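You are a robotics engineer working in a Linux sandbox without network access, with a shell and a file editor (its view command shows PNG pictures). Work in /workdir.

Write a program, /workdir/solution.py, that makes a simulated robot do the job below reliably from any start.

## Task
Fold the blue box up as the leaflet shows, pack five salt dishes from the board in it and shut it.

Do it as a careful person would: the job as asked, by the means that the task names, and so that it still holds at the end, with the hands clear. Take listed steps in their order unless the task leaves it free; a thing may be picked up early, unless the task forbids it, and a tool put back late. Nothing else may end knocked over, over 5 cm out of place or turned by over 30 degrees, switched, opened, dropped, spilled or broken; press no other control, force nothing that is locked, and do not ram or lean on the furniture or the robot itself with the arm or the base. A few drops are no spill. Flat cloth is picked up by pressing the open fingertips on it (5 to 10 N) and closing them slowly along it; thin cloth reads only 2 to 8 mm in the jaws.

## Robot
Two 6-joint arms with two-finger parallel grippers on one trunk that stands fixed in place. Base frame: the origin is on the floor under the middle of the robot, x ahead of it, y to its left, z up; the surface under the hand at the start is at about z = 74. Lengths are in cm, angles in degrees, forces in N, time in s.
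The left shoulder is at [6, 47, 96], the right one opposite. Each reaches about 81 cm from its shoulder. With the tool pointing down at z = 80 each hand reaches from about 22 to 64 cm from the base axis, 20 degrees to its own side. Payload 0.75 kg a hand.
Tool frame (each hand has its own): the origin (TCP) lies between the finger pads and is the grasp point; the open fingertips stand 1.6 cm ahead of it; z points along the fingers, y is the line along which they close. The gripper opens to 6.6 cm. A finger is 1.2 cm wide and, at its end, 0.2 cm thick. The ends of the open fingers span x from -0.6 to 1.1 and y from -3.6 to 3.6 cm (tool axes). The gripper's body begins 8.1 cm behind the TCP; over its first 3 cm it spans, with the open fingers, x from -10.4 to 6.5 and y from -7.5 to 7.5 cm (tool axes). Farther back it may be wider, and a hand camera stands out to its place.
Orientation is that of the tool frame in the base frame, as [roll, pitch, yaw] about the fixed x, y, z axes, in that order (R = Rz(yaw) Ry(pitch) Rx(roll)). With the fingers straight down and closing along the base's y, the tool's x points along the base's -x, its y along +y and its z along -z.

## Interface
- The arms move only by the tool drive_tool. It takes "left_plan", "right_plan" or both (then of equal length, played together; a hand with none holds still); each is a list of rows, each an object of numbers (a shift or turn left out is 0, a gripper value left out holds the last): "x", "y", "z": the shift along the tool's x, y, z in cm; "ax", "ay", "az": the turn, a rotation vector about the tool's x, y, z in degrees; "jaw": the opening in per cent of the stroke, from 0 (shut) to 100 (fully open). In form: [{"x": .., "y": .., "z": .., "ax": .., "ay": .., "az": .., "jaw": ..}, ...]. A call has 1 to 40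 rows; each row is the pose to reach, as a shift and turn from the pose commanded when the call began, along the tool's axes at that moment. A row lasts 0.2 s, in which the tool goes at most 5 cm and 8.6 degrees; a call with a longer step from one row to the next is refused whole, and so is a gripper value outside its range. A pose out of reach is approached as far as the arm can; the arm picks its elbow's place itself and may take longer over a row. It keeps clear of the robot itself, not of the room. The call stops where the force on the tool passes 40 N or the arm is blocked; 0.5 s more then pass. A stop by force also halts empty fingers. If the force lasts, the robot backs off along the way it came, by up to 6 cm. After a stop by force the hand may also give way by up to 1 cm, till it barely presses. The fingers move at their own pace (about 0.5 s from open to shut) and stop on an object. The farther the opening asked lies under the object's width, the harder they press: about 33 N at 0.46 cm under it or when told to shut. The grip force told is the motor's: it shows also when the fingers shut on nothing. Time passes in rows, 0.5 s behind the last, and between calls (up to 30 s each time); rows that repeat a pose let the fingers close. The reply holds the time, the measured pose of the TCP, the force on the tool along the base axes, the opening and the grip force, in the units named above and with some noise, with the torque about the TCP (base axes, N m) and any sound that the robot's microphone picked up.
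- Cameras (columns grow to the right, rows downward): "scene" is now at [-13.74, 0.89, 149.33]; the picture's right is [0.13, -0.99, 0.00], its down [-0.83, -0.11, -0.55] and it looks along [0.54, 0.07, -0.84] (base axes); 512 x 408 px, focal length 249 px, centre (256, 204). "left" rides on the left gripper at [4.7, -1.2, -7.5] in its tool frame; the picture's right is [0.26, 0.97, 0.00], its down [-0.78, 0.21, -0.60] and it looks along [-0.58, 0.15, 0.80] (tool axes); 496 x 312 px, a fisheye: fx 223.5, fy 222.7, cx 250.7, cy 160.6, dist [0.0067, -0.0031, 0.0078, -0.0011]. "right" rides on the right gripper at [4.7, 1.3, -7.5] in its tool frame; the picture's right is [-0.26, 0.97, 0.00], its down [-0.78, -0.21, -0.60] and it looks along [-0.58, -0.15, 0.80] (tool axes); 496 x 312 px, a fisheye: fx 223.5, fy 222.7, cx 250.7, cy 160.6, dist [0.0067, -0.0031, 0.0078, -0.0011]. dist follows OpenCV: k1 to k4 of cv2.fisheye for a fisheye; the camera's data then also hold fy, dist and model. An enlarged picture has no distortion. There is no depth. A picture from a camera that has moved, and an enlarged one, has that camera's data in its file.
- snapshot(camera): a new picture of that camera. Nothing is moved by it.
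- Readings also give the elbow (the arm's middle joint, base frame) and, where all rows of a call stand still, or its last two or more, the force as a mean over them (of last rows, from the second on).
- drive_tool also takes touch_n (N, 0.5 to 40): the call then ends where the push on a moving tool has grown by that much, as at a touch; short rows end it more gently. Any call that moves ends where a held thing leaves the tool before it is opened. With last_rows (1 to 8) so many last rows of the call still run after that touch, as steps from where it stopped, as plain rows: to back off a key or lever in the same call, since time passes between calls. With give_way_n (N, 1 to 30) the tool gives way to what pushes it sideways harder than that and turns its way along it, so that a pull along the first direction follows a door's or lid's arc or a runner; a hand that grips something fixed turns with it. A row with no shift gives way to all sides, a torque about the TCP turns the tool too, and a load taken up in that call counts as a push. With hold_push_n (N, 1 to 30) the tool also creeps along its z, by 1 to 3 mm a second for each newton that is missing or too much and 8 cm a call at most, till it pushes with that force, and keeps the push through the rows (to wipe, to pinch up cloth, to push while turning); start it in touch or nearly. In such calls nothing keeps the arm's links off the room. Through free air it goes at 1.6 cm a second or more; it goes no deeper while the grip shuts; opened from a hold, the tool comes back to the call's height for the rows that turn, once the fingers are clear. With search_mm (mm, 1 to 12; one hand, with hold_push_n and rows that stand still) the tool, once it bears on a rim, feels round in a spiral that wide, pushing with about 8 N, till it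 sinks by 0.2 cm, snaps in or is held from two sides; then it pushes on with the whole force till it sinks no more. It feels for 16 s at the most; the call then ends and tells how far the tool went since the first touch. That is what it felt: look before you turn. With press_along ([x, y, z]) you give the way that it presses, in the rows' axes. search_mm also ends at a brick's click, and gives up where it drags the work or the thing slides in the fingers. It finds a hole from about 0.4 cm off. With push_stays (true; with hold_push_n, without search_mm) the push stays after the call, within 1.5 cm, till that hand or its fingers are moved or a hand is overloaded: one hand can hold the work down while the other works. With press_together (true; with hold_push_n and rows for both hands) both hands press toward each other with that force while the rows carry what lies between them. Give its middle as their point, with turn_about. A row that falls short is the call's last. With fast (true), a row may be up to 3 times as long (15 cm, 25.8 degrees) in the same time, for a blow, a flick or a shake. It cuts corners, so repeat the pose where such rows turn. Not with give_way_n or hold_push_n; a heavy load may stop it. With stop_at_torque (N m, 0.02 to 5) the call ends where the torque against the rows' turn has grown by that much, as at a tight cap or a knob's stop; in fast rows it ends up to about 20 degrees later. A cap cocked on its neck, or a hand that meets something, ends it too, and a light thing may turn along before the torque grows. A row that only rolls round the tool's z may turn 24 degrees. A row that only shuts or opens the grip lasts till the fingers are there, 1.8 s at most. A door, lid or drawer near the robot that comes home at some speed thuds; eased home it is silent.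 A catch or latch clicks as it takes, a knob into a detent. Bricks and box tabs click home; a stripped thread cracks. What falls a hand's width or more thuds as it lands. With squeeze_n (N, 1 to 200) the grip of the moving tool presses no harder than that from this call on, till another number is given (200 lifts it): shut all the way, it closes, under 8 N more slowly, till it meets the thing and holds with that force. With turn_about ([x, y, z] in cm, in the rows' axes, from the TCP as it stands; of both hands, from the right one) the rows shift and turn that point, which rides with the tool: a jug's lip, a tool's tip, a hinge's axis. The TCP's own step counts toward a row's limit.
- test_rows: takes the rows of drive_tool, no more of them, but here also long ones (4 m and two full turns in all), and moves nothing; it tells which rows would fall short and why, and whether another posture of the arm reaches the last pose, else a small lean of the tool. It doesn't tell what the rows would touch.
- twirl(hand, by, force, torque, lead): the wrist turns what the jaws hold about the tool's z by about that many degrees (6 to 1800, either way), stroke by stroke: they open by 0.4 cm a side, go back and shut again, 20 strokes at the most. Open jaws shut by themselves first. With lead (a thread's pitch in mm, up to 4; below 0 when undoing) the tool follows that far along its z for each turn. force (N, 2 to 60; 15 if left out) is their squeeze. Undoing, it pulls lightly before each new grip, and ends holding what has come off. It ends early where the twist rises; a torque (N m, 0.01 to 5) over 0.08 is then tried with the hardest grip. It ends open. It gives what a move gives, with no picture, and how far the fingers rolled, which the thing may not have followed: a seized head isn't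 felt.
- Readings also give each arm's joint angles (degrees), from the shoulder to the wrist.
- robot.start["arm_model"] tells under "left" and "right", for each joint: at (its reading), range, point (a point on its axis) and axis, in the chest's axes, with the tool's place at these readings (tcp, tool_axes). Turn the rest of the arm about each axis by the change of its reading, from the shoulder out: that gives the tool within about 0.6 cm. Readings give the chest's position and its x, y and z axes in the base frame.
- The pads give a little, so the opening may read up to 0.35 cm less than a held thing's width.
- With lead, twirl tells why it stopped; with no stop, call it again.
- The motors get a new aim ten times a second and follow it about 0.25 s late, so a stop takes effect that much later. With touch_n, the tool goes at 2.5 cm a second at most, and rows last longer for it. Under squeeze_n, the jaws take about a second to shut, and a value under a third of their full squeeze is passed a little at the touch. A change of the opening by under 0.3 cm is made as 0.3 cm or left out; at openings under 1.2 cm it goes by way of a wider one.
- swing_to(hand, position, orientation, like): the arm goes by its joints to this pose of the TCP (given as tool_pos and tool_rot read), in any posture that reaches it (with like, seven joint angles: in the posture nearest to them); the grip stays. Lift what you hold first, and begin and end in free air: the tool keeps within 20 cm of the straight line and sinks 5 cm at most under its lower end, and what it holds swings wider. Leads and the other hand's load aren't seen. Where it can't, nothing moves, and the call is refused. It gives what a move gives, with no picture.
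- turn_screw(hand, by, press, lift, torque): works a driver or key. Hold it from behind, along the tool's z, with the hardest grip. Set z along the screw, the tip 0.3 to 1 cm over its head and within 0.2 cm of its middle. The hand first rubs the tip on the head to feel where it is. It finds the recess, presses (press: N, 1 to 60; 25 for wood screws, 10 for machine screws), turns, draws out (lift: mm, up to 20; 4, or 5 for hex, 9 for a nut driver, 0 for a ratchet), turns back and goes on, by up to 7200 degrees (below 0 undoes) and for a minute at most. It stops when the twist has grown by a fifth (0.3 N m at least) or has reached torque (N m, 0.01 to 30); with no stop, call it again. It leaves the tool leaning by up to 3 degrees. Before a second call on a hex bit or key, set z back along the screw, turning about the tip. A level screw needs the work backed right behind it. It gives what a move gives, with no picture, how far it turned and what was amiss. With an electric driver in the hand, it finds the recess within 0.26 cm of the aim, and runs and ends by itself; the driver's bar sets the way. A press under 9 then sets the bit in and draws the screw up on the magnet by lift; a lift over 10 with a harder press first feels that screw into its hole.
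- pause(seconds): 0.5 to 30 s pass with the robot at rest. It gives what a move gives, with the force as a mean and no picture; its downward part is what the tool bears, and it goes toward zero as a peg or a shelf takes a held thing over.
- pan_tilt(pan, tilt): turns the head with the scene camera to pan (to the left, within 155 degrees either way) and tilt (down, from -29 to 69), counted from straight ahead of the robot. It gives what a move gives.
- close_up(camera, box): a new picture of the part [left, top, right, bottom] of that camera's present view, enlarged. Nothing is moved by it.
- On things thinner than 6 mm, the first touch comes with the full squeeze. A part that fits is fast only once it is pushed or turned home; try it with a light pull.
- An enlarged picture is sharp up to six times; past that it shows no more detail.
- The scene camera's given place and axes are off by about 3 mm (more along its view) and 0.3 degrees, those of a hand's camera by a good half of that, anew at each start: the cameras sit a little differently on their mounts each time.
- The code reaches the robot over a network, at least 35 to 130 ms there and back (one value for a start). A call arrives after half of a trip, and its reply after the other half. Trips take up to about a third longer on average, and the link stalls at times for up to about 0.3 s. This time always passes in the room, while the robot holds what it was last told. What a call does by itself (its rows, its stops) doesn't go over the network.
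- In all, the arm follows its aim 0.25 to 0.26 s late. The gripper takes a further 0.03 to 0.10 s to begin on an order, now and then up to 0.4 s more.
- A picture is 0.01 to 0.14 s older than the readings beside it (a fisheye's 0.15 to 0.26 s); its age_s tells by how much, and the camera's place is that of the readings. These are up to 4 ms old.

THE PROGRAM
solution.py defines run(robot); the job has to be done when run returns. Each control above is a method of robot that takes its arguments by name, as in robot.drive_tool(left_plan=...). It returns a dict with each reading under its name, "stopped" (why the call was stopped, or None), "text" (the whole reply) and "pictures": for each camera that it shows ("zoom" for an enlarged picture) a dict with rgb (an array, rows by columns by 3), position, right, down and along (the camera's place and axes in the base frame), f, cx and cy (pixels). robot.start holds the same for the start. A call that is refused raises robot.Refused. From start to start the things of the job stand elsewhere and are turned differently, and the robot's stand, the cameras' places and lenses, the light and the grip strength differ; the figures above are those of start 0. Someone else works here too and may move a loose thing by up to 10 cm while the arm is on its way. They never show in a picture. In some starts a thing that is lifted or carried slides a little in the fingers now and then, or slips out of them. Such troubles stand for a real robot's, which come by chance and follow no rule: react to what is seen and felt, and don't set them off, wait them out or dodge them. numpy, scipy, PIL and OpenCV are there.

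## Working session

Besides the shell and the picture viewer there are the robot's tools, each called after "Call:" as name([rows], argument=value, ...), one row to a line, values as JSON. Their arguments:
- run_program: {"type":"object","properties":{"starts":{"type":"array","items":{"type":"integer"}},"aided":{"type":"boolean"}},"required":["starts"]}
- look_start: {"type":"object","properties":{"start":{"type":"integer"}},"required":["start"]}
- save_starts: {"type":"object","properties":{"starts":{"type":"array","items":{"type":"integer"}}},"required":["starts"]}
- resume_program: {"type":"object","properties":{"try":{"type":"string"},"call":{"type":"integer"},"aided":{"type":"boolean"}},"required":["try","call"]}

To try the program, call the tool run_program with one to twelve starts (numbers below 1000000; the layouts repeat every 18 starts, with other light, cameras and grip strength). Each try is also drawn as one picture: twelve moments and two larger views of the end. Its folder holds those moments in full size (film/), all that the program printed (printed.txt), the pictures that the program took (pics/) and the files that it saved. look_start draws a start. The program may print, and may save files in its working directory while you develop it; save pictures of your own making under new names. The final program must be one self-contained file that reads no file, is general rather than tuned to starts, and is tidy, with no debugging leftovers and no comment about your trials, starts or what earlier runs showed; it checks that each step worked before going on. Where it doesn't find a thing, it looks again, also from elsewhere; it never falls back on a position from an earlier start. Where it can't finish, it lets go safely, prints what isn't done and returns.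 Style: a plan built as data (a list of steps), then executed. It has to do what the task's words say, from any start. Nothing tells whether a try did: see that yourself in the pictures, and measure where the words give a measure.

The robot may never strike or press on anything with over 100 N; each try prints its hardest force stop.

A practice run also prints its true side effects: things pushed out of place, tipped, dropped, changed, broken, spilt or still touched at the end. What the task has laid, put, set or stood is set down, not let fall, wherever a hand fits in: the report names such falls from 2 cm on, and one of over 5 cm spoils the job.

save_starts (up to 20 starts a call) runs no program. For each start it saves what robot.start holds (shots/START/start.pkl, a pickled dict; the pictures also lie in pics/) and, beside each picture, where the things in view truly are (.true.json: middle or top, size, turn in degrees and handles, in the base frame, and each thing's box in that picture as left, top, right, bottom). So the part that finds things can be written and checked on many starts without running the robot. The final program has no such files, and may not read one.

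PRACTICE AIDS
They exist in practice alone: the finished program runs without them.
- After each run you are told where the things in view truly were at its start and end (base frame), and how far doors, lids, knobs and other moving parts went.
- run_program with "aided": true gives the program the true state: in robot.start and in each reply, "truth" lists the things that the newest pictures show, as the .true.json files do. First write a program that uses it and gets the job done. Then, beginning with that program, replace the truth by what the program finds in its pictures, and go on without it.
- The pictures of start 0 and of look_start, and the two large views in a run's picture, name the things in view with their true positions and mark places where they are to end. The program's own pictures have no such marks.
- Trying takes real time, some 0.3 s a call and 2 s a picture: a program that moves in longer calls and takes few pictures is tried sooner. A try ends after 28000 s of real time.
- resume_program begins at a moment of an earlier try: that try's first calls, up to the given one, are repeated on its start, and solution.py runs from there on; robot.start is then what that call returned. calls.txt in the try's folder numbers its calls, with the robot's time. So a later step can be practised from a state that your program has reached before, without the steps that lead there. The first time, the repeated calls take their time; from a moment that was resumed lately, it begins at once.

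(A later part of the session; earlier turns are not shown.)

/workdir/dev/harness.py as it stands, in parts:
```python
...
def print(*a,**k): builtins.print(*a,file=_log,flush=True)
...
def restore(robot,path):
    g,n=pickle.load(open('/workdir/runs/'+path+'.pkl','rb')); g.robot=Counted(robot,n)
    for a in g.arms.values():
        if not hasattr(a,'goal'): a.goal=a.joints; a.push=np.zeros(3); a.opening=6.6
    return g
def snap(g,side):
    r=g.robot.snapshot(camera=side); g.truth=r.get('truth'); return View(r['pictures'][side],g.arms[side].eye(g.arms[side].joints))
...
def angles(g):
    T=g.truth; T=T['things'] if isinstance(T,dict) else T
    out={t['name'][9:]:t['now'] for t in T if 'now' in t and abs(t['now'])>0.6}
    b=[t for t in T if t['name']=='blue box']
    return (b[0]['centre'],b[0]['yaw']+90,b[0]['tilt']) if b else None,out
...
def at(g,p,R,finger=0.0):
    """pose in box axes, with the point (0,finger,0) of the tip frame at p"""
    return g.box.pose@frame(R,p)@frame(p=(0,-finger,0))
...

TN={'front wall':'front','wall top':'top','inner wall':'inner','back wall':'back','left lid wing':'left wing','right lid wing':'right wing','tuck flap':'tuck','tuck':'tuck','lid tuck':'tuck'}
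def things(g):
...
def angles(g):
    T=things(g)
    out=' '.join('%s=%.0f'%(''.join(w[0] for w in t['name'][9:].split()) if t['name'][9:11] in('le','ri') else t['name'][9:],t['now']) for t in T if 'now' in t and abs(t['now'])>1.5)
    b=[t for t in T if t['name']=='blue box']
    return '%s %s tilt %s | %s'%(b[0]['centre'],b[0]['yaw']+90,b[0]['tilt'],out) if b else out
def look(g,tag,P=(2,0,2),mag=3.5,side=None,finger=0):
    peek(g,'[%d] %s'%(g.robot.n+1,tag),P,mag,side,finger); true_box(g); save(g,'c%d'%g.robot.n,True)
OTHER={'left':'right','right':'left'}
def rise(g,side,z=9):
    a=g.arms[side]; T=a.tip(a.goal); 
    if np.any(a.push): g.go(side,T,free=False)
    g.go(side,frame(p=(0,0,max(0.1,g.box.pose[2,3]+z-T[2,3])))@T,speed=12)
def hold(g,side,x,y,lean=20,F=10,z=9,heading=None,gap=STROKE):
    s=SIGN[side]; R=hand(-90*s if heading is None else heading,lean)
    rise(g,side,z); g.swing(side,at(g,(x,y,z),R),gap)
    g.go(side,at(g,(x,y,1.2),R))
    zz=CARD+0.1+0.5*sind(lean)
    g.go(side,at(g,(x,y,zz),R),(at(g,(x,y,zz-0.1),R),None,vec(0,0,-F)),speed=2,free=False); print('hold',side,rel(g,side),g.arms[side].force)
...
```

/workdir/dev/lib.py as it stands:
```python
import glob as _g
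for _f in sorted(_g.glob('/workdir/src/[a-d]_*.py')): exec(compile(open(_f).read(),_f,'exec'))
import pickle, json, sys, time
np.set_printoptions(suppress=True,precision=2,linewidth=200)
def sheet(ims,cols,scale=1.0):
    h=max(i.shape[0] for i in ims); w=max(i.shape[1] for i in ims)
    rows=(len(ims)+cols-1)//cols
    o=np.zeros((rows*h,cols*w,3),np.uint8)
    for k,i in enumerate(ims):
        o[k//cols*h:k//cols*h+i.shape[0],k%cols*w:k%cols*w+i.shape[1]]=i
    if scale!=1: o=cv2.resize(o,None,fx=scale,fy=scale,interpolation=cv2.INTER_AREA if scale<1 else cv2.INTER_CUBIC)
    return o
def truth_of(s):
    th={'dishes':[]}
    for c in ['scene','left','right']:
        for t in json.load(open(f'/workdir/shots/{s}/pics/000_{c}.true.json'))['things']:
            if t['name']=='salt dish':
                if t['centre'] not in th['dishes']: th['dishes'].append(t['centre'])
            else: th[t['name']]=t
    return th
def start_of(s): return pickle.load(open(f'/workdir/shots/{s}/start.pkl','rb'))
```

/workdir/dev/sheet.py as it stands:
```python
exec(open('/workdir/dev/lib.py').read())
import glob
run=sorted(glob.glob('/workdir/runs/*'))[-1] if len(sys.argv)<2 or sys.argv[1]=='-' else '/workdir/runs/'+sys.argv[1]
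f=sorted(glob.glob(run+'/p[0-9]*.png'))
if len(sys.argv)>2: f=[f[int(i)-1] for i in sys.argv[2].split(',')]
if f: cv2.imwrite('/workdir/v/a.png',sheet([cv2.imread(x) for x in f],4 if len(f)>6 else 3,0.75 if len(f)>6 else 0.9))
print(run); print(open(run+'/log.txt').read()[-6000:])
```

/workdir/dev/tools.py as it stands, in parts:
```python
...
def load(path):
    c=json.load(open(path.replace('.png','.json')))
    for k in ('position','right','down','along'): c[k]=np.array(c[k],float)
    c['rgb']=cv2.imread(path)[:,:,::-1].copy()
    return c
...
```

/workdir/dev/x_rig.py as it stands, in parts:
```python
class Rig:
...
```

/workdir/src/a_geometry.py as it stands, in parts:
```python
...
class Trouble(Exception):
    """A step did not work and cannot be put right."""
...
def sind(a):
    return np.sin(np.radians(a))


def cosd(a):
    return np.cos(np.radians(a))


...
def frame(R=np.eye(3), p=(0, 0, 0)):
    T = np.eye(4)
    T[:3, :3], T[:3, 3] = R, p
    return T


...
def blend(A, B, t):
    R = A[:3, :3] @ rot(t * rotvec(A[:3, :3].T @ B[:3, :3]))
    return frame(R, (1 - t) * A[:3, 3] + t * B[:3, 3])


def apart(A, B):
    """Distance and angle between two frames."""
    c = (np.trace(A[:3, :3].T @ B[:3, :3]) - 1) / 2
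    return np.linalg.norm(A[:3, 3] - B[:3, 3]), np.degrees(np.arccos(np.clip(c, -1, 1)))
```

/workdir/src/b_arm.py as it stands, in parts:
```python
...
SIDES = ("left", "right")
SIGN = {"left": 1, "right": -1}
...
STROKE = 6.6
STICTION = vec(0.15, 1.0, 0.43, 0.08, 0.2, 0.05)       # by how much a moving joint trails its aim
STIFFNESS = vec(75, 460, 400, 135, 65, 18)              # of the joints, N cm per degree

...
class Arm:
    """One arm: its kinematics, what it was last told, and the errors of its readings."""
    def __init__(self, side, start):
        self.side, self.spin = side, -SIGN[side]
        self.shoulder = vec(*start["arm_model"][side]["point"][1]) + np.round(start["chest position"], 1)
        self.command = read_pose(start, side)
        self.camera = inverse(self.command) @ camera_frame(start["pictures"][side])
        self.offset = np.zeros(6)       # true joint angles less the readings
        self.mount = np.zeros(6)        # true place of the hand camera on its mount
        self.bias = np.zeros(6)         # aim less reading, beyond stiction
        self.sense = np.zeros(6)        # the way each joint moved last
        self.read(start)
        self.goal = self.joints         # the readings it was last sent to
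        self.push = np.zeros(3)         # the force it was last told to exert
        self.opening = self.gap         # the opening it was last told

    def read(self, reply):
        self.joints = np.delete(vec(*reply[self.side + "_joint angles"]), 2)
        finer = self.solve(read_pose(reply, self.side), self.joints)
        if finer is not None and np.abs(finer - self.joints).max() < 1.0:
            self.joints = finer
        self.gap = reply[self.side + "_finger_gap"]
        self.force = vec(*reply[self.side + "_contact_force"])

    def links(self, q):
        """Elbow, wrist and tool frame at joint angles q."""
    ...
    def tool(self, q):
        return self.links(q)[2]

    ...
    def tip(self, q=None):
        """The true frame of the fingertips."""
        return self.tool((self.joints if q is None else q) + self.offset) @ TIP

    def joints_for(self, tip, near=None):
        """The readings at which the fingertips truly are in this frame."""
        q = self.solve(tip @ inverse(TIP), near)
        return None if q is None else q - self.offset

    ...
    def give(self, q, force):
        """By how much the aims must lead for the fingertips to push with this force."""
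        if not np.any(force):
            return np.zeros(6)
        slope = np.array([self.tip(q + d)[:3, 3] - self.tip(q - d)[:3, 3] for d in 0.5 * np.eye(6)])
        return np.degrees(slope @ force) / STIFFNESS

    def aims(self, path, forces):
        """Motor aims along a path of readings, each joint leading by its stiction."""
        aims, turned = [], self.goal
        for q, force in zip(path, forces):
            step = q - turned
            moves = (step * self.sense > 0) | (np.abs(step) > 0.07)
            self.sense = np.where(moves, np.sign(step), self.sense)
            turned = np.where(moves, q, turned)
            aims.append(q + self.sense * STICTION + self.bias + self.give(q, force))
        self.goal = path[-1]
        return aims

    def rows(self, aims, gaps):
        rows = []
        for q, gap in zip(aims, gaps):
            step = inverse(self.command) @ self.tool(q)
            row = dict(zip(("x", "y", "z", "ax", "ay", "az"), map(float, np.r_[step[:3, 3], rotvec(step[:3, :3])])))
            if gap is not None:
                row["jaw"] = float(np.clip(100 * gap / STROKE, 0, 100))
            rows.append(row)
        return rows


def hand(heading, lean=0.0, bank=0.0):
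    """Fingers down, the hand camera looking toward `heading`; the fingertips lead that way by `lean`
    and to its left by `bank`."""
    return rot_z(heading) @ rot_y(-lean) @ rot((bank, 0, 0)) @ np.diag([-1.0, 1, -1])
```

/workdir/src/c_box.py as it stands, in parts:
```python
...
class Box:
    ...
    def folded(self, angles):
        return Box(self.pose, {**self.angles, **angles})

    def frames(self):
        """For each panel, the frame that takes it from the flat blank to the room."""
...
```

```bash
cd /workdir; cat dev/fr.py dev/fr2.py; cat runs/005_start11/solution.py; ls runs/005_start11; head -5 runs/026_start8/calls.txt
```

```text
import sys; sys.path.insert(0,'dev')
from kin import *
import pickle
np.set_printoptions(suppress=True,precision=2,linewidth=200,sign=' ')
L=pickle.load(open(sys.argv[1]+'/fr.pkl','rb'))
a,b=int(sys.argv[2]),int(sys.argv[3])
qp=None
for i,(h,tag,qs,r) in enumerate(L):
    if qs is not None: qc=qs[-1]
    q=ik(h,np.array(r[h+'_tool_pos']),rpy(r[h+'_tool_rot']))
    if a<=i<b: print(h[0],tag[:4],'lag',qc-q,'moved',q-qp if qp is not None else '',r[h+'_contact_force'])
    qp=q
import sys; sys.path.insert(0,'dev')
from kin import *
import pickle
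np.set_printoptions(suppress=True,precision=2,linewidth=200,sign=' ')
for run in sys.argv[1:]:
  L=pickle.load(open(run+'/fr.pkl','rb'))
  for b in range(4):
    D=L[43*b:43*b+43]; qp=None; S=[]
    for i,(h,tag,qs,r) in enumerate(D):
        if qs is not None: qc=qs[-1]
        q=ik(h,np.array(r[h+'_tool_pos']),rpy(r[h+'_tool_rot']))
        if qp is not None and tag!='wait': S.append((qc-q,q-qp))
        qp=q
    lag=np.array([s[0] for s in S]);mv=np.array([s[1] for s in S])
    p=np.array([lag[mv[:,j]>0.22,j].mean() for j in range(6)]);m=np.array([lag[mv[:,j]<-0.22,j].mean() for j in range(6)])
    sd=np.array([np.r_[lag[mv[:,j]>0.22,j]-p[j],lag[mv[:,j]<-0.22,j]-m[j]].std() for j in range(6)])
    print(h[0],np.round(qc),'half',(p-m)/2,'bias',(p+m)/2,'sd',sd)
L=pickle.load(open(sys.argv[1]+'/fr.pkl','rb'))
for h,tag,qs,r in L[1:12]: print(r['right_tool_pos'],r['right_tool_rot'],r['right_joint angles'],r['left_tool_pos'],r['left_tool_rot'],r['left_joint angles'])
import numpy as np
from scipy.spatial.transform import Rotation as Rot
def rv(a): return Rot.from_rotvec(np.radians(np.asarray(a,float))).as_matrix()
def torv(R): return Rot.from_matrix(R).as_rotvec(degrees=True)
def rpy(a): return Rot.from_euler('xyz', a, degrees=True).as_matrix()
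def Rx(a): a=np.radians(a);c,s=np.cos(a),np.sin(a);return np.array([[1,0,0],[0,c,-s],[0,s,c]])
def Ry(a): a=np.radians(a);c,s=np.cos(a),np.sin(a);return np.array([[c,0,s],[0,1,0],[-s,0,c]])
def Rz(a): a=np.radians(a);c,s=np.cos(a),np.sin(a);return np.array([[c,-s,0],[s,c,0],[0,0,1]])
SH={'left':np.array([6,47,96.]),'right':np.array([6,-47,96.])}
SG={'left':-1,'right':1}
LO=np.array([-175,-104,2,-175,-105,-175.]);HI=np.array([175,70,178,175,126,175.])
def fk(h,q,full=False):
    s=SG[h]
    R0=Rz(s*q[0]);R1=R0@Ry(q[1]);e=SH[h]+R1@[6,0,30]
    R2=R1@Ry(q[2]);R3=R2@Rz(s*q[3]);w=e+R3[:,2]*30
    R4=R3@Ry(q[4]);R5=R4@Rz(s*q[5]);p=w+R5[:,2]*19.97
    if full: return p,R5,[SH[h],SH[h],e,w,w,w],[s*R0[:,2],R1[:,1],R2[:,1],s*R3[:,2],R4[:,1],s*R5[:,2]]
    return p,R5
def ik(h,p,R,flip=False):
    s=SG[h];w=p-19.97*R[:,2]-SH[h]
    hd=np.degrees(np.arctan2(w[1],w[0]));r=np.hypot(w[0],w[1]);d=np.linalg.norm(w)
    a=np.hypot(6,30);b=30
    if d>a+b-1e-6: return None
    A=np.degrees(np.arccos((a*a+d*d-b*b)/(2*a*d)));E=np.degrees(np.arccos((a*a+b*b-d*d)/(2*a*b)))
    off=np.degrees(np.arctan2(6,30))
    q1=np.degrees(np.arctan2(r,w[2]))-A-off;q2=180-E+off
    M=(Rz(hd)@Ry(q1+q2)).T@R
    q4=np.degrees(np.arccos(np.clip(M[2,2],-1,1)));q3=np.degrees(np.arctan2(M[1,2],M[0,2]));q5=np.degrees(np.arctan2(M[2,1],-M[2,0]))
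    if flip: q3+=180;q4=-q4;q5+=180
    wr=lambda x:(x+180)%360-180
    return np.array([s*hd,q1,q2,wr(s*q3),q4,wr(s*q5)])
def q6(r,h): return np.delete(np.array(r[h+'_joint angles'],float),2)
import pickle,os
DOWN=np.diag([-1.,1,-1])
def run(robot):
    rng=np.random.default_rng(1)
    st=robot.start; log=[]
    print(os.getcwd(), os.path.exists('/workdir/dev/kin.py'))
    cmd={h:(np.array(st[h+'_tool_pos']),rpy(st[h+'_tool_rot'])) for h in SH}
    def go(h,qs,tag):
        p0,R0=cmd[h];rows=[]
        for q in qs:
            p,R=fk(h,q); rows.append(dict(zip(('x','y','z','ax','ay','az'),map(float,np.r_[R0.T@(p-p0),torv(R0.T@R)]))))
        r=robot.drive_tool(**{h+'_plan':rows}); cmd[h]=(p,R)
        log.append((h,tag,np.array(qs),r))
    def goto(h,q,tag,n=None):
        q0=ik(h,*cmd[h]); n=n or int(np.ceil(np.abs(q-q0).max()/3.0))+1
        go(h,[q0+(q-q0)*(i+1)/n for i in range(n)],tag)
    def wait(h,t):
        log.append((h,'wait',None,robot.pause(seconds=t)))
    for h,P,R in (('right',[35,-25,86],DOWN),('right',[38,-10,86],rv([0,0,50])@rv([0,-20,0])@DOWN),('right',[30,-38,86],DOWN),('left',[35,8,88],rv([0,0,-55])@rv([0,-25,0])@DOWN)):
        q=ik(h,np.array(P,float),R); goto(h,q,'big'); wait(h,0.5); wait(h,2)
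        for sg in (1,-1,1):
            s=sg*np.array([1,1,-1,1,1,1.]) if h=='right' else sg*np.array([1,1,-1,-1,1,1.])
            for k in range(7):
                q=q+0.35*s; goto(h,q,'small',1)
            wait(h,1)
        for k in range(8):
            q2=q+rng.uniform(-4,4,6); goto(h,q2,'rand'); wait(h,0.5)
    pickle.dump(log,open('fr.pkl','wb'))
calls.txt
film
film.png
fr.pkl
pics
printed.txt
solution.py
1 2.7 s drive_tool
2 4.8 s drive_tool
3 5.9 s pause
4 6.1 s snapshot
5 10.4 s drive_tool
```

```bash
cd /workdir; cat > solution.py <<'E'
import sys; sys.path.insert(0,'/workdir/dev')
from harness import *
def run(robot):
    g=Rig(robot); log=[]; rng=np.random.default_rng(1)
    def goto(side,q,tag):
        a=g.arms[side]; q0=a.goal; n=int(np.ceil(np.abs(q-q0).max()/3.0))+1; n=max(n,int(apart(a.tool(q0),a.tool(q))[0]/3)+1)
        for k in range(0,n,40):
            aims=[q0+(q-q0)*(i+1)/n for i in range(k,min(n,k+40))]
            r=robot.drive_tool(**{side+'_plan':a.rows(aims,[None]*len(aims))}); a.command=a.tool(aims[-1])
        before=a.joints; a.read(r); a.goal=q; log.append((side,tag,q,before,a.joints,r[side+'_contact_force']))
    for side in ('right','left'):
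        a=g.arms[side]; s=SIGN[side]
        o=g.arms[OTHER[side]]; goto(o.side,o.joints_for(frame(hand(0,10),(35,-s*45,98))),'far')
        for r,lean,bank,z in [(30,-20,0,88),(30,10,20,88),(36,0,0,87),(42,0,-20,87),(48,0,0,87),(54,10,10,87),(58,0,0,87),(62,25,0,87),(68,35,0,87),(72,42,0,87),(50,45,0,87),(40,-25,0,87),(45,0,0,100)]:
            h=-s*(25+0.45*(r-30)); T=frame(hand(h,lean,bank),(6+r*cosd(h),s*47+r*sind(h),z)); q=a.joints_for(T)
            if q is None: continue
            goto(side,q,'far')
            for sg in ((1,1,1,1,1,1),(-1,-1,-1,-1,-1,-1),(1,1,-1,-1,1,1),(-1,-1,1,1,-1,-1),(1,1,1,1,1,1)):
                goto(side,q+np.array(sg)*vec(1,3,1.5,1.5,1.5,1.5),'id')
    pickle.dump(log,open('fr.pkl','wb'))
E
```

```text
(no output)
```

Call:
run_program(starts=[3,27], aided=true)

```text
start 3: the program ran to its end; ended at 251 s after 158 calls; force stops 3, the hardest at 40 N; side effects: none; picture: runs/027_start3/film.png
truly, at the start (base frame, cm): blue box middle [32.8, -27.5, 74.1], turned -71.0 degrees; salt dish middle [31.7, 6.1, 76.4], turned 66.0 degrees; blue box inside top [32.9, -27.4, 74.3], turned -71.0 degrees; salt dish middle [45.8, 8.2, 76.4], turned 66.0 degrees; salt dish middle [46.4, -0.4, 76.4], turned 66.0 degrees; salt dish middle [38.4, 11.4, 76.4], turned 66.0 degrees; salt dish middle [39.1, 2.8, 76.4], turned 66.0 degrees; board middle [40.6, 6.3, 74.6], turned 66.0 degrees; blue box left back ear middle [35.6, -10.6, 74.1], turned to 0.0 degrees (shut 90.0, open 0.0); blue box left lid wing middle [43.4, -9.0, 74.1], turned to 0.0 degrees (shut 90.0, open 0.0); blue box left side middle [27.9, -13.2, 74.1], turned to 0.0 degrees (shut 90.0, open 0.0); blue box left front ear middle [20.1, -15.8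, 74.1], turned to 0.0 degrees (shut 90.0, open 0.0); blue box back wall middle [40.5, -24.9, 74.1], turned to -0.0 degrees (shut 90.0, open 0.0); blue box front wall middle [25.1, -30.1, 74.1], turned to -0.0 degrees (shut 90.0, open 0.0); blue box wall top middle [22.9, -30.8, 74.1], turned to -0.0 degrees (shut 90.0, open 0.0); blue box lid middle [47.7, -22.5, 74.1], turned to -0.0 degrees (shut 90.0, open 0.0)
truly, at the end (base frame, cm): blue box middle [31.0, -31.0, 74.2], turned -70.0 degrees; salt dish middle [31.2, 4.6, 76.4], turned 55.0 degrees; blue box inside top [31.2, -30.9, 74.3], turned -70.0 degrees; salt dish middle [45.3, 4.0, 76.4], turned 55.0 degrees; salt dish middle [44.3, -4.5, 76.4], turned 56.0 degrees; salt dish middle [38.8, 8.5, 76.4], turned 55.0 degrees; salt dish middle [37.8, 0.0, 76.4], turned 55.0 degrees; board middle [39.9, 3.1, 74.6], turned 55.0 degrees; orange t-shirt middle [56.4, 33.2, 77.2], its own corners (two of the hem, then the upper outer ends) [[55.9, 41.1, 74.1], [56.9, 33.9, 74.1], [46.6, 28.2, 74.1], [64.1, 38.7, 74.1]], the middle of its top edge [54.2, 24.8, 74.5], 21% lying open; blue box right side middle [36.2, -45.2, 74.2], turned to -0.0 degrees (shut 90.0, open 0.0); blue box right front ear middle [28.4, -48.0, 74.2], turned to 0.0 degrees (shut 90.0, open 0.0); blue box right back ear middle [43.7, -42.5, 74.2], turned to 0.0 degrees (shut 90.0, open 0.0); blue box front wall middle [23.4, -33.7, 74.1], turned to 0.0 degrees (shut 90.0, open 0.0); blue box back wall middle [38.7, -28.2, 74.2], turned to 0.0 degrees (shut 90.0, open 0.0); blue box wall top middle [21.2, -34.5, 74.1], turned to 0.0 degrees (shut 90.0, open 0.0); blue box inner wall middle [19.1, -35.3, 74.1], turned to 0.0 degrees (shut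 90.0, open 0.0)
truly, parts that move: blue box left back ear turns from 90 (shut) to 0 (open) degrees: 0 at the start, 0 to 0 on the way, 0 at the end; blue box left lid wing turns from 90 (shut) to 0 (open) degrees: 0 at the start, 0 to 0 on the way, -0 at the end; blue box left side turns from 90 (shut) to 0 (open) degrees: 0 at the start, 0 to 0 on the way, 0 at the end; blue box left front ear turns from 90 (shut) to 0 (open) degrees: 0 at the start, 0 to 0 on the way, 0 at the end; blue box back wall turns from 90 (shut) to 0 (open) degrees: -0 at the start, -0 to -0 on the way, 0 at the end; blue box front wall turns from 90 (shut) to 0 (open) degrees: -0 at the start, -0 to -0 on the way, 0 at the end; blue box wall top turns from 90 (shut) to 0 (open) degrees: -0 at the start, -0 to -0 on the way, 0 at the end; blue box lid turns from 90 (shut) to 0 (open) degrees: -0 at the start, -0 to -0 on the way, -0 at the end

start 27: the program ran to its end; ended at 253 s after 158 calls; force stops 0; side effects: none; picture: runs/027_start27/film.png
truly, at the start (base frame, cm): blue box middle [32.1, -18.4, 74.1], turned -115.0 degrees; salt dish middle [40.8, 12.1, 76.4], turned -92.0 degrees; blue box inside top [32.3, -18.5, 74.3], turned -115.0 degrees; salt dish middle [48.8, 11.8, 76.4], turned -92.0 degrees; salt dish middle [52.6, 4.1, 76.4], turned -92.0 degrees; salt dish middle [44.6, 4.4, 76.4], turned -92.0 degrees; salt dish middle [56.8, 11.6, 76.4], turned -92.0 degrees; blue box back wall middle [39.4, -21.9, 74.1], turned to -0.0 degrees (shut 90.0, open 0.0); blue box lid middle [46.3, -25.2, 74.1], turned to -0.0 degrees (shut 90.0, open 0.0); blue box left back ear middle [45.9, -8.2, 74.1], turned to 0.0 degrees (shut 90.0,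 open 0.0); blue box left side middle [38.6, -4.8, 74.1], turned to 0.0 degrees (shut 90.0, open 0.0); blue box front wall middle [24.8, -14.9, 74.1], turned to -0.0 degrees (shut 90.0, open 0.0); blue box wall top middle [22.7, -13.9, 74.1], turned to -0.0 degrees (shut 90.0, open 0.0); blue box left lid wing middle [52.6, -12.5, 74.1], turned to 0.0 degrees (shut 90.0, open 0.0); blue box inner wall middle [20.7, -13.0, 74.1], turned to 0.0 degrees (shut 90.0, open 0.0); blue box left front ear middle [31.1, -1.2, 74.1], turned to 0.0 degrees (shut 90.0, open 0.0)
truly, at the end (base frame, cm): blue box middle [32.1, -18.4, 74.1], turned -115.0 degrees; salt dish middle [40.8, 12.1, 76.4], turned -92.0 degrees; blue box inside top [32.3, -18.5, 74.3], turned -115.0 degrees; salt dish middle [48.8, 11.8, 76.4], turned -92.0 degrees; salt dish middle [52.6, 4.1, 76.4], turned -92.0 degrees; salt dish middle [44.6, 4.4, 76.4], turned -92.0 degrees; salt dish middle [56.8, 11.6, 76.4], turned -92.0 degrees; blue box right lid wing middle [40.5, -38.0, 74.1], turned to 0.0 degrees (shut 90.0, open 0.0); blue box right back ear middle [32.9, -35.5, 74.1], turned to 0.0 degrees (shut 90.0, open 0.0); board middle [48.7, 8.0, 74.6], turned -92.0 degrees; orange t-shirt middle [56.4, 38.2, 77.2], its own corners (two of the hem, then the upper outer ends) [[55.9, 46.1, 74.1], [56.8, 38.9, 74.1], [46.6, 33.3, 74.1], [64.1, 43.7, 74.1]], the middle of its top edge [54.2, 29.8, 74.5], 21% lying open; blue box right side middle [25.6, -32.1, 74.1], turned to 0.0 degrees (shut 90.0, open 0.0); blue box lid middle [46.3, -25.2, 74.1], turned to -0.0 degrees (shut 90.0, open 0.0); blue box back wall middle [39.4, -21.9, 74.1], turned to -0.0 degrees (shut 90.0, open 0.0); blue box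 right front ear middle [18.2, -28.5, 74.1], turned to 0.0 degrees (shut 90.0, open 0.0); blue box lid flap middle [52.8, -28.3, 74.1], turned to -0.0 degrees (shut 90.0, open 0.0)
truly, parts that move: blue box back wall turns from 90 (shut) to 0 (open) degrees: -0 at the start, -0 to -0 on the way, -0 at the end; blue box lid turns from 90 (shut) to 0 (open) degrees: -0 at the start, -0 to -0 on the way, -0 at the end; blue box left back ear turns from 90 (shut) to 0 (open) degrees: 0 at the start, 0 to 0 on the way, 0 at the end; blue box left side turns from 90 (shut) to 0 (open) degrees: 0 at the start, 0 to 0 on the way, 0 at the end; blue box front wall turns from 90 (shut) to 0 (open) degrees: -0 at the start, -0 to -0 on the way, -0 at the end; blue box wall top turns from 90 (shut) to 0 (open) degrees: -0 at the start, -0 to -0 on the way, -0 at the end; blue box left lid wing turns from 90 (shut) to 0 (open) degrees: 0 at the start, 0 to 0 on the way, 0 at the end; blue box inner wall turns from 90 (shut) to 0 (open) degrees: 0 at the start, 0 to 0 on the way, 0 at the end
```

```bash
cd /workdir; cat > dev/fr3.py <<'E'
exec(open('/workdir/dev/lib.py').read())
import glob
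st=start_of(3)
for run in sorted(glob.glob('runs/027*')):
  L=pickle.load(open(run+'/fr.pkl','rb'))
  for side in SIDES:
    a=Arm(side,st); D=[l for l in L if l[0]==side and l[1]=='id']
    for k in range(0,len(D),5):
        d=D[k:k+5]; lag=np.array([x[2]-x[4] for x in d]); mv=np.array([x[4]-x[3] for x in d]); q=np.mean([x[4] for x in d],0)
        p=np.array([lag[mv[:,j]>0.15,j].mean() for j in range(6)]); m=np.array([lag[mv[:,j]<-0.15,j].mean() for j in range(6)])
        e,w,T=a.links(q); r=lambda P:np.hypot(*(P-a.shoulder)[:2])
        print(run[-2:],side[0],'re%3.0f rw%3.0f rt%3.0f'%(r(e),r(w),r(T[:3,3])),'half',(p-m)/2,'mid',(p+m)/2)
E
python3 dev/fr3.py 2>/dev/null
```

```text
27 l re 12 rw 38 rt 31 half [0.12 0.94 0.26 0.13 0.19 0.11] mid [ 0.02 -0.1  -0.03 -0.59  0.19  0.29]
27 l re  4 rw 28 rt 30 half [0.25 0.76 0.31 0.2  0.31 0.23] mid [-0.03  0.12 -0.07 -0.2   0.22 -0.06]
27 l re 11 rw 36 rt 36 half [0.18 0.98 0.19 0.2  0.31 0.2 ] mid [ 0.05 -0.09 -0.09 -0.7   0.04  0.44]
27 l re 17 rw 43 rt 42 half [0.12 1.08 0.2  0.16 0.39 0.2 ] mid [-0.   -0.38 -0.04 -0.65 -0.13  0.34]
27 l re 20 rw 48 rt 48 half [0.14 1.16 0.43 0.16 0.23 0.08] mid [ 0.04 -0.55  0.02 -0.46 -0.02  0.2 ]
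27 l re 22 rw 51 rt 54 half [0.15 1.18 0.2  0.25 0.24 0.16] mid [-0.04 -0.65  0.21 -0.37 -0.12  0.04]
27 l re 28 rw 58 rt 58 half [ 0.19  1.21 -0.36  0.12  0.16  0.21] mid [-0.01 -0.61 -0.1  -0.35  0.02  0.01]
27 l re 25 rw 53 rt 61 half [ 0.12  1.3   0.3   0.25  0.29 -0.02] mid [ 0.08 -0.74  0.27 -0.37 -0.26  0.19]
27 l re 27 rw 56 rt 67 half [ 0.17  1.27  0.33 -0.07  0.33  0.26] mid [ 0.05 -0.71  0.06 -0.24 -0.31  0.08]
27 l re 28 rw 58 rt 71 half [ 0.18  1.28 -0.12 -0.    0.19  0.32] mid [ 0.02 -0.8  -0.05 -0.12 -0.2  -0.01]
27 l re 14 rw 35 rt 49 half [ 0.19  0.9   0.38 -0.63  0.19 -0.83] mid [-0.16 -0.09 -0.11 -5.22 -0.13  4.87]
27 l re 22 rw 49 rt 41 half [0.17 1.2  0.37 0.09 0.18 0.32] mid [ 0.03 -0.67 -0.02 -0.4   0.13  0.12]
27 l re 16 rw 46 rt 45 half [0.16 0.88 0.48 0.09 0.03 0.25] mid [ 0.24 -0.27 -0.22 -0.44  0.09  0.14]
27 r re 12 rw 38 rt 31 half [0.08 0.88 0.44 0.21 0.19 0.14] mid [ 0.03 -0.11  0.01 -0.28  0.11  0.16]
27 r re  4 rw 28 rt 30 half [ 0.02  0.79  0.41  0.18  0.23 -0.05] mid [ 0.27 -0.07 -0.16 -0.72 -0.1   0.83]
27 r re 11 rw 36 rt 36 half [0.05 1.06 0.19 0.13 0.36 0.04] mid [ 0.11  0.07 -0.03 -0.35 -0.03  0.23]
27 r re 17 rw 43 rt 42 half [0.19 1.2  0.34 0.14 0.31 0.27] mid [-0.   -0.24 -0.17 -0.06  0.08 -0.05]
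27 r re 20 rw 48 rt 48 half [0.12 1.13 0.09 0.08 0.2  0.16] mid [-0.02 -0.28 -0.18 -0.22  0.11  0.09]
27 r re 22 rw 51 rt 54 half [0.12 1.25 0.22 0.16 0.36 0.26] mid [-0.09 -0.48  0.02 -0.11 -0.11 -0.06]
27 r re 28 rw 58 rt 58 half [ 0.16  1.35 -0.42  0.06  0.26  0.3 ] mid [ 0.07 -0.71  0.3  -0.11 -0.18  0.  ]
27 r re 25 rw 53 rt 61 half [0.1  1.27 0.41 0.11 0.34 0.2 ] mid [ 0.05 -0.59 -0.18  0.07 -0.17  0.03]
27 r re 27 rw 56 rt 67 half [0.14 1.45 0.38 0.02 0.45 0.14] mid [ 0.05 -0.6  -0.3   0.11 -0.17 -0.04]
27 r re 28 rw 58 rt 71 half [0.16 1.45 0.05 0.17 0.44 0.22] mid [ 0.07 -0.95  0.23 -0.05 -0.5   0.19]
27 r re 14 rw 35 rt 49 half [ 0.18  1.09  0.44 -0.43  0.35  1.07] mid [ 0.03 -0.25 -0.1  -3.13 -0.17  3.53]
27 r re 22 rw 49 rt 41 half [0.1  1.26 0.43 0.2  0.36 0.19] mid [ 0.14 -0.38 -0.19 -0.24  0.21  0.19]
27 r re 16 rw 45 rt 45 half [0.11 1.19 0.13 0.13 0.33 0.26] mid [ 0.17 -0.18 -0.22 -0.14  0.06  0.08]
t3 l re 12 rw 38 rt 30 half [0.08 1.08 0.45 0.19 0.27 0.27] mid [ 0.16 -0.19 -0.28 -0.82  0.12  0.59]
t3 l re  4 rw 28 rt 29 half [0.13 0.91 0.39 0.11 0.31 0.07] mid [ 0.01  0.34 -0.25 -0.87  0.05  0.46]
t3 l re 11 rw 36 rt 36 half [0.21 1.09 0.39 0.08 0.25 0.27] mid [ 0.04 -0.14 -0.32 -0.84  0.    0.39]
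t3 l re 17 rw 43 rt 42 half [0.13 1.2  0.39 0.13 0.35 0.28] mid [ 0.15 -0.46 -0.31 -0.8  -0.3   0.53]
t3 l re 20 rw 48 rt 48 half [0.1  1.36 0.26 0.04 0.3  0.25] mid [ 0.13 -0.52 -0.26 -0.82 -0.15  0.24]
t3 l re 23 rw 51 rt 53 half [0.08 1.23 0.26 0.16 0.15 0.05] mid [ 0.11 -0.74 -0.02 -0.76 -0.2   0.34]
t3 l re 28 rw 58 rt 58 half [0.08 1.52 0.06 0.19 0.32 0.12] mid [ 0.   -0.48 -0.84 -0.56  0.14 -0.26]
t3 l re 23 rw 52 rt 62 half [ 0.05  1.13  0.3  -0.01  0.13 -0.16] mid [ 2.18  3.88 -1.05 -2.3   3.5   4.03]
t3 l re 25 rw 55 rt 68 half [ 0.06  1.13  0.39 -0.03  0.09 -0.1 ] mid [ 2.03  4.26 -1.4  -2.73  3.52  4.34]
t3 l re 27 rw 57 rt 72 half [ 0.17  1.11  0.16 -0.2   0.01 -0.1 ] mid [ 1.87  4.19 -1.53 -2.9   3.51  4.39]
t3 l re 13 rw 35 rt 50 half [ 0.04  0.91  0.66 -7.42 -2.66 -7.2 ] mid [   3.7     1.89   -0.03 -134.51   -5.49  136.52]
t3 l re 17 rw 39 rt 51 half [  0.15   0.75  -4.38 -23.42  -1.67 -23.26] mid [ -3.48  11.02 -33.67 -41.92  84.37  39.95]
t3 l re 16 rw 37 rt 50 half [  0.26   0.02  -5.55 -18.25  -2.05 -17.42] mid [ -4.09  -1.56 -41.97 -54.05  81.95  50.53]
t3 r re 13 rw 38 rt 31 half [0.17 1.11 0.45 0.15 0.25 0.2 ] mid [ 0.03 -0.44  0.27 -0.42 -0.03  0.3 ]
t3 r re  4 rw 28 rt 30 half [0.16 0.96 0.35 0.12 0.34 0.33] mid [ 0.31 -0.16 -0.16 -0.8  -0.26  0.88]
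t3 r re 11 rw 36 rt 36 half [0.17 1.1  0.45 0.01 0.32 0.31] mid [ 0.13 -0.22  0.03 -0.45 -0.14  0.41]
t3 r re 17 rw 43 rt 42 half [0.18 1.14 0.51 0.11 0.3  0.22] mid [ 0.02 -0.35 -0.06 -0.28  0.23  0.1 ]
t3 r re 20 rw 48 rt 48 half [0.1  1.25 0.51 0.16 0.36 0.09] mid [ 0.15 -0.49 -0.01 -0.36  0.    0.31]
t3 r re 22 rw 51 rt 54 half [0.13 1.28 0.41 0.16 0.32 0.24] mid [ 0.02 -0.58 -0.31 -0.36  0.06  0.17]
t3 r re 29 rw 59 rt 58 half [0.23 1.25 0.38 0.53 0.45 0.25] mid [-0.37 -2.65  1.45  0.16 -1.17 -0.49]
t3 r re 26 rw 54 rt 60 half [0.2  1.36 0.56 0.04 0.19 0.15] mid [-1.05 -5.15  0.97  2.05 -1.73 -2.15]
t3 r re 28 rw 57 rt 66 half [ 0.27  1.57 -0.15  0.09  0.42  0.35] mid [-1.01 -5.39  1.1   2.21 -1.52 -2.28]
t3 r re 29 rw 59 rt 70 half [0.29 1.54 0.77 0.29 0.59 0.14] mid [-0.97 -7.23  3.23  2.46 -3.   -2.39]
t3 r re 17 rw 36 rt 47 half [  0.27   1.16   0.51 -10.91   0.96 -10.92] mid [ -3.18  -6.96   0.88  48.22  -5.07 -49.01]
t3 r re 24 rw 51 rt 39 half [ 0.34  1.42  0.25 -0.13  0.46  0.27] mid [-2.35 -7.76  1.04  1.63 -2.13 -3.57]
t3 r re 19 rw 49 rt 46 half [ 0.44  1.32  0.04 -0.27  0.45  0.35] mid [-3.38 -8.96  2.98  2.62 -2.92 -3.6 ]
```

```bash
cd /workdir; python3 - <<'E'
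s=open('src/b_arm.py').read()
s=s.replace('''STICTION = vec(0.15, 1.0, 0.43, 0.08, 0.2, 0.05)       # by how much a moving joint trails its aim
''','''STICTION = vec(0.14, 1.2, 0.4, 0.12, 0.27, 0.15)        # by how much a moving joint trails its aim
''')
s=s.replace('''        self.bias = np.zeros(6)         # aim less reading, beyond stiction
''','''        self.bias = np.zeros(6)         # further lead that the joints need, whichever way they move
        self.drag = np.zeros(6)         # and the part of it that changes with the way
''')
a=s.index('    def aims(self'); b=s.index('    def rows(self')
s=s[:a]+'''    def lead(self, q):
        """By how much the aims must lead against friction and sag; the shoulder's share grows with the reach."""
        reach = np.linalg.norm((self.links(q)[1] - self.shoulder)[:2]) - 45
        shoulder = (0.019 * self.sense[1] - 0.027) * reach - 0.35
        return self.sense * (STICTION + self.drag) + self.bias + vec(0, shoulder, 0, 0, 0, 0)

    def aims(self, path, forces):
        """Motor aims along a path of readings."""
        aims, turned = [], self.joints
        for q, force in zip(path, forces):
            step = q - turned
            moves = (step * self.sense > 0) | (np.abs(step) > 0.08)
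            self.sense = np.where(moves, np.sign(step), self.sense)
            turned = np.where(moves, q, turned)
            aims.append(q + self.lead(q) + self.give(q, force))
        self.goal = path[-1]
        return aims

    def learn(self, before, joints):
        """Take up what is left between goal and reading, in the given joints."""
        left = np.clip(self.goal - self.joints, -1.0, 1.0)
        telling = (np.abs(self.joints - before) > 0.1) | (left * self.sense > 0)
        left = left * telling * joints
        self.bias += 0.5 * left
        self.drag = np.clip(self.drag + 0.2 * left * self.sense, -0.5 * STICTION, 0.5 * STICTION)

'''+s[b:]
open('src/b_arm.py','w').write(s)
E
cat > dev/x_rig.py <<'E'
FREE, STIFF, SOFT = np.ones(6), vec(0,1,1,0,0,0), np.zeros(6)
class Rig:
    def __init__(self, robot):
        self.robot = robot
        self.arms = {s: Arm(s, robot.start) for s in SIDES}

    def play(self, tracks, mode=FREE, **options):
        """tracks: side -> list of (readings, gap, force)"""
        n = max(len(t) for t in tracks.values())
        for k in range(0, n, 40):
            plans, last = {}, {}
            for s, t in tracks.items():
                a = self.arms[s]
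                path, gaps, forces = zip(*(t + [t[-1]] * (n - len(t)))[k:k + 40])
                aims = a.aims(path, forces)
                plans[s + "_plan"] = a.rows(aims, gaps)
                last[s] = aims[-1], a.joints
                a.push = forces[-1]
                a.opening = gaps[-1]
            r = self.robot.drive_tool(**plans, **options)
            self.reply = r
            for s in SIDES:
                self.arms[s].read(r)
            for s, (aim, before) in last.items():
                a = self.arms[s]
                a.command = a.tool(aim)
                if r["stopped"]:
                    a.command, a.goal, a.sense, a.push = a.tool(a.joints), a.joints, np.zeros(6), np.zeros(3)
                    continue
                a.strain = aim - a.joints - a.lead(a.goal)
                a.learn(before, mode)
            extra = [l for l in r["text"].split("\n") if not l.startswith(("time_s", "left_", "right_", "chest", "head", "left joints", "right joints","stops so far","stopped in"))]
            if extra or r["stopped"]: print("NOTE", r["stopped"], extra)

    def track(self, side, points, speed=10.0, turn=25.0):
        """points: T or (T, gap) or (T, gap, force)"""
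        a = self.arms[side]
        T0, g0, f0, q, out = a.tip(a.goal), a.opening, a.push, a.goal, []
        for p in points:
            p = p if isinstance(p, tuple) else (p,)
            T, g1, f1 = p + (g0, np.zeros(3))[len(p) - 1:]
            g1 = g0 if g1 is None else g1
            d, ang = apart(T0, T)
            n = max(1, int(np.ceil(max(d / speed, ang / turn, abs(g1 - g0) / 8, np.linalg.norm(f1 - f0) / 20) / 0.2 - 1e-6)))
            for i in range(1, n + 1):
                t = i / n
                q = a.joints_for(blend(T0, T, t), q)
                if q is None: raise Trouble("out of reach")
                out.append((q, g0 + t * (g1 - g0), f0 + t * (f1 - f0)))
            T0, g0, f0 = T, g1, f1
        return out

    def go(self, side, *points, speed=10.0, mode=FREE, fine=0, hold=0, free=None, **o):
        if free is False: mode=SOFT
        t = self.track(side, points, speed)
        self.play({side: t + [t[-1]] * hold}, mode, **o)
        a = self.arms[side]
        for _ in range(fine):
            if apart(a.tip(), a.tip(a.goal))[0] < 0.1: break
            self.play({side: [t[-1]]}, mode)
        return a.tip()[:3, 3] - a.tip(a.goal)[:3, 3]

    def swing(self, side, tip, gap=None):
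        a = self.arms[side]
        q0, q1 = a.goal, a.joints_for(tip)
        d, ang = apart(a.tip(), tip)
        n = int(np.ceil(max(d / 2.2, ang / 4.5, np.abs(q1 - q0).max() / 4.5))) + 1
        out=[]
        for i in range(n):
            t=(i+1)/n; q=q0+(q1-q0)*t; T=a.tip(q); T[:3,3]=(1-t)*a.tip(q0)[:3,3]+t*tip[:3,3]
            q2=a.joints_for(T,q)
            out.append((q if q2 is None or np.abs(q2-q).max()>25 else q2, a.opening if gap is None else gap, np.zeros(3)))
        self.play({side: out})
E
python3 - <<'E'
s=open('/workdir/dev/harness.py').read()
s=s.replace("""a.opening=6.6
    return g""","""a.opening=6.6
        if not hasattr(a,'drag'): a.drag=np.zeros(6); a.bias[1]=0
    return g""")
s=s.replace("'tuck':'tuck',","'lid flap':'tuck',")
s=s.replace("if np.any(a.push): g.go(side,T,free=False)","if np.any(a.push): g.go(side,T,mode=SOFT)")
open('/workdir/dev/harness.py','w').write(s)
E
cat > dev/steps2.py <<'E'
from harness import *
def on(g,crease,t,base=None): return (base or g.box).folded({crease:t}).frames()[crease]
def overbend(g,side,peak=152,bank=30):
    s=SIGN[side]; f=s*3.3; R=hand(0,0,-s*bank)
    arc=lambda t,r,n=0: at(g,(0,s*(HALF_Y+r*cosd(t)+n*sind(t)),0.14+r*sind(t)-n*cosd(t)),R,f)
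    g.go(side,arc(20,5.2),arc(1.5,4.6),speed=5,fine=1)
    g.go(side,arc(4,3.8),*[arc(t,3.1,0.15) for t in np.linspace(18,peak,21)],speed=5,mode=STIFF,fine=1); g.robot.pause(seconds=8); look(g,'over',side=side,finger=f)
    g.go(side,*[arc(t,3.1,0.15) for t in np.arange(peak,69,-10)],arc(70,6),speed=8); look(g,'rel',side=side,finger=f)
def ear(g,side,e,gap=1.9,r=2.9,z=2.0,wait=6,bank=0):
    """finger A (the inner one) sweeps the ear, then the jaws pinch it against the wall"""
    s=SIGN[side]; R=hand(0,0,-s*bank); W=5.0
    side_angle=g.box.angles[side+' side']; y0=HALF_Y+(z-0.13)*cosd(side_angle)
    def arc(t,n,z=z,w=W): return at(g,(e*(EAR_X+r*cosd(t)+n*sind(t)),s*(y0-r*sind(t)+n*cosd(t)),z),R,-s*w/2),w
    t0=g.box.angles[side+(' front' if e<0 else ' back')+' ear']
    rise(g,side,7); g.swing(side,arc(t0,1.8,7)[0],W); g.go(side,arc(t0,1.8),fine=1)
    g.go(side,*[arc(t,0.3+0.55*sind(t)) for t in np.linspace(0,120,11)],speed=6,mode=STIFF); look(g,'sweep',side=side,finger=-s*W/2)
    P=lambda w,z=z: (at(g,(e*(EAR_X-r),s*(y0+0.2),z),R,s*w/2),w)
    g.go(side,P(3.6),P(gap),speed=3,mode=STIFF,hold=2); g.robot.pause(seconds=wait); look(g,'pinch',side=side,finger=s*gap/2)
    g.go(side,(at(g,(e*(EAR_X-r),s*(y0+1.0),z),R,s*W/2),W),speed=5); g.go(side,(at(g,(e*(EAR_X-r),s*(y0+1.0),7),R,s*W/2),W)); look(g,'rel')
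E
cat > solution.py <<'E'
import sys; sys.path.insert(0,'/workdir/dev')
from steps2 import *
def run(robot):
    g=restore(robot,'026_start8/c110'); print(g.arms['left'].joints)
    overbend(g,'left'); ear(g,'left',-1); ear(g,'left',1)
    rise(g,'right');g.swing('right',at(g,(0,-18,12),hand(20,0)))
    hold(g,'left',0,5); ear(g,'right',-1); ear(g,'right',1)
E
```

```text
(no output)
```

Call:
resume_program(try="026_start8", call=110, aided=true)

```text
start 8: the program crashed; ended at 196 s after 21 calls; force stops 2, the hardest at 40 N; side effects: gift box left front ear is still touched; picture: runs/028_start8/film.png
truly, at the start (base frame, cm): blue box middle [35.4, -13.8, 74.1], turned -86.0 degrees; salt dish middle [46.4, 22.6, 76.4], turned -100.0 degrees; blue box inside top [35.6, -13.8, 74.3], turned -86.0 degrees; salt dish middle [33.2, 17.3, 76.4], turned -100.0 degrees; salt dish middle [38.5, 24.0, 76.4], turned -100.0 degrees; salt dish middle [41.1, 15.8, 76.4], turned -100.0 degrees; salt dish middle [30.6, 25.5, 76.4], turned -100.0 degrees; board middle [37.8, 20.3, 74.6], turned -100.0 degrees; blue box left side middle [34.2, 1.3, 74.1], turned to 0.0 degrees (shut 90.0, open 0.0); blue box left back ear middle [42.3, 1.9, 74.1], turned to 0.0 degrees (shut 90.0, open 0.0); blue box left front ear middle [26.0, 0.6, 74.1], turned to 0.0 degrees (shut 90.0, open 0.0); blue box back wall middle [43.5, -13.1, 74.1], turned to -0.0 degrees (shut 90.0, open 0.0); blue box front wall middle [27.3, -14.4, 74.1], turned to -0.0 degrees (shut 90.0, open 0.0); blue box wall top middle [25.0, -14.6, 74.1], turned to -0.0 degrees (shut 90.0, open 0.0); blue box inner wall middle [22.8, -14.8, 74.1], turned to 0.0 degrees (shut 90.0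, open 0.0); blue box left lid wing middle [50.3, 1.6, 74.1], turned to 0.0 degrees (shut 90.0, open 0.0)
truly, at the end (base frame, cm): blue box middle [42.9, -19.5, 75.4], turned -98.0 degrees; salt dish middle [46.4, 22.6, 76.4], turned -100.0 degrees; blue box inside top [43.1, -19.5, 75.5], turned -98.0 degrees; salt dish middle [33.2, 17.3, 76.4], turned -100.0 degrees; salt dish middle [41.1, 15.8, 76.4], turned -100.0 degrees; salt dish middle [30.6, 25.5, 76.4], turned -100.0 degrees; blue box front wall middle [34.8, -18.3, 75.4], turned to -0.6 degrees (shut 90.0, open 0.0); blue box left front ear middle [36.5, -6.3, 78.3], turned to 2.3 degrees (shut 90.0, open 0.0); blue box wall top middle [32.6, -17.9, 75.3], turned to -0.5 degrees (shut 90.0, open 0.0); blue box inner wall middle [30.4, -17.6, 75.3], turned to 1.4 degrees (shut 90.0, open 0.0); blue box left side middle [44.7, -7.4, 78.3], turned to 111.2 degrees (shut 90.0, open 0.0); blue box right front ear middle [32.8, -32.0, 76.0], turned to -11.1 degrees (shut 90.0, open 0.0); blue box back wall middle [50.9, -20.7, 75.5], turned to 4.4 degrees (shut 90.0, open 0.0); blue box right side middle [40.9, -32.8, 76.1], turned to 85.4 degrees (shut 90.0, open 0.0); blue box left back ear middle [52.6, -8.1, 78.5], turned to -12.0 degrees (shut 90.0, open 0.0); blue box right back ear middle [48.8, -34.3, 76.0], turned to -11.1 degrees (shut 90.0, open 0.0)
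truly, parts that move: blue box left side turns from 90 (shut) to 0 (open) degrees: 0 at the start, 0 to 145.7 on the way, 111.2 at the end; blue box left back ear turns from 90 (shut) to 0 (open) degrees: 0 at the start, -27.2 to 0.1 on the way, -12 at the end; blue box left front ear turns from 90 (shut) to 0 (open) degrees: 0 at the start, -27.2 to 6.8 on the way, 2.3 at the end; blue box back wall turns from 90 (shut) to 0 (open) degrees: -0 at the start, -0 to 6.5 on the way, 4.4 at the end; blue box front wall turns from 90 (shut) to 0 (open) degrees: -0 at the start, -4.4 to 0.1 on the way, -0.6 at the end; blue box wall top turns from 90 (shut) to 0 (open) degrees: -0 at the start, -0.5 to 1.3 on the way, -0.5 at the end; blue box inner wall turns from 90 (shut) to 0 (open) degrees: 0 at the start, 0 to 2.2 on the way, 1.4 at the end; blue box left lid wing turns from 90 (shut) to 0 (open) degrees: 0 at the start, 0 to 0 on the way, 0 at the end
Traceback (most recent call last):
  File "solution.py", line 5, in run
    overbend(g,'left'); ear(g,'left',-1); ear(g,'left',1)
                                          ~~~^^^^^^^^^^^^
  File "/workdir/dev/steps2.py", line 15, in ear
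    rise(g,side,7); g.swing(side,arc(t0,1.8,7)[0],W); g.go(side,arc(t0,1.8),fine=1)
                    ~~~~~~~^^^^^^^^^^^^^^^^^^^^^^^^^
  File "x_rig", line 67, in swing
    def things(g):
    
TypeError: unsupported operand type(s) for -: 'NoneType' and 'float'
```

```bash
cd /workdir; python3 dev/sheet.py
```

```text
/workdir/runs/028_start8
[ 48.79  34.46 103.78  73.15  24.86 -14.4 ]
[116] over [35.5, -14.0, 74.1] 3.0 tilt 0 | ls=146 lbe=-27 rs=86 lfe=-27 rfe=-11 rbe=-11 [ 0.15 10.77  1.92] [-2.5 10.6 12.9] 6.59
[118] rel [35.5, -14.0, 74.1] 3.0 tilt 0 | ls=86 rs=86 lbe=-12 lfe=-12 rfe=-11 rbe=-11 [-0.14 15.2   5.66] [  9.3 -13.3  -7.1] 6.59
NOTE stopped in row 10 (left hand): the force on the tool passed its limit at 40 N (the readings are from after the stop); the commanded pose is now the measured one []
[124] sweep [35.5, -14.0, 74.3] 3.0 tilt 1 | lfe=7 ls=129 rs=86 front wall=-4 rfe=-11 rbe=-11 inner wall=2 [-8.58 11.89  1.58] [  5.7 -12.9   5.9] 4.85
[127] pinch [38.9, -16.0, 74.5] -5.0 tilt 2 | lfe=6 ls=112 rs=85 rfe=-11 rbe=-11 [-3.53 13.07  2.21] [ 11.1 -26.5  -9.9] 2.02
[130] rel [42.8, -19.5, 75.2] -8.0 tilt 5 | ls=112 rfe=-11 back wall=5 rs=85 lbe=-12
NOTE stopped in row 1 (left hand): the force on the tool passed its limit at 40 N (the readings are from after the stop); the commanded pose is now the measured one []
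```

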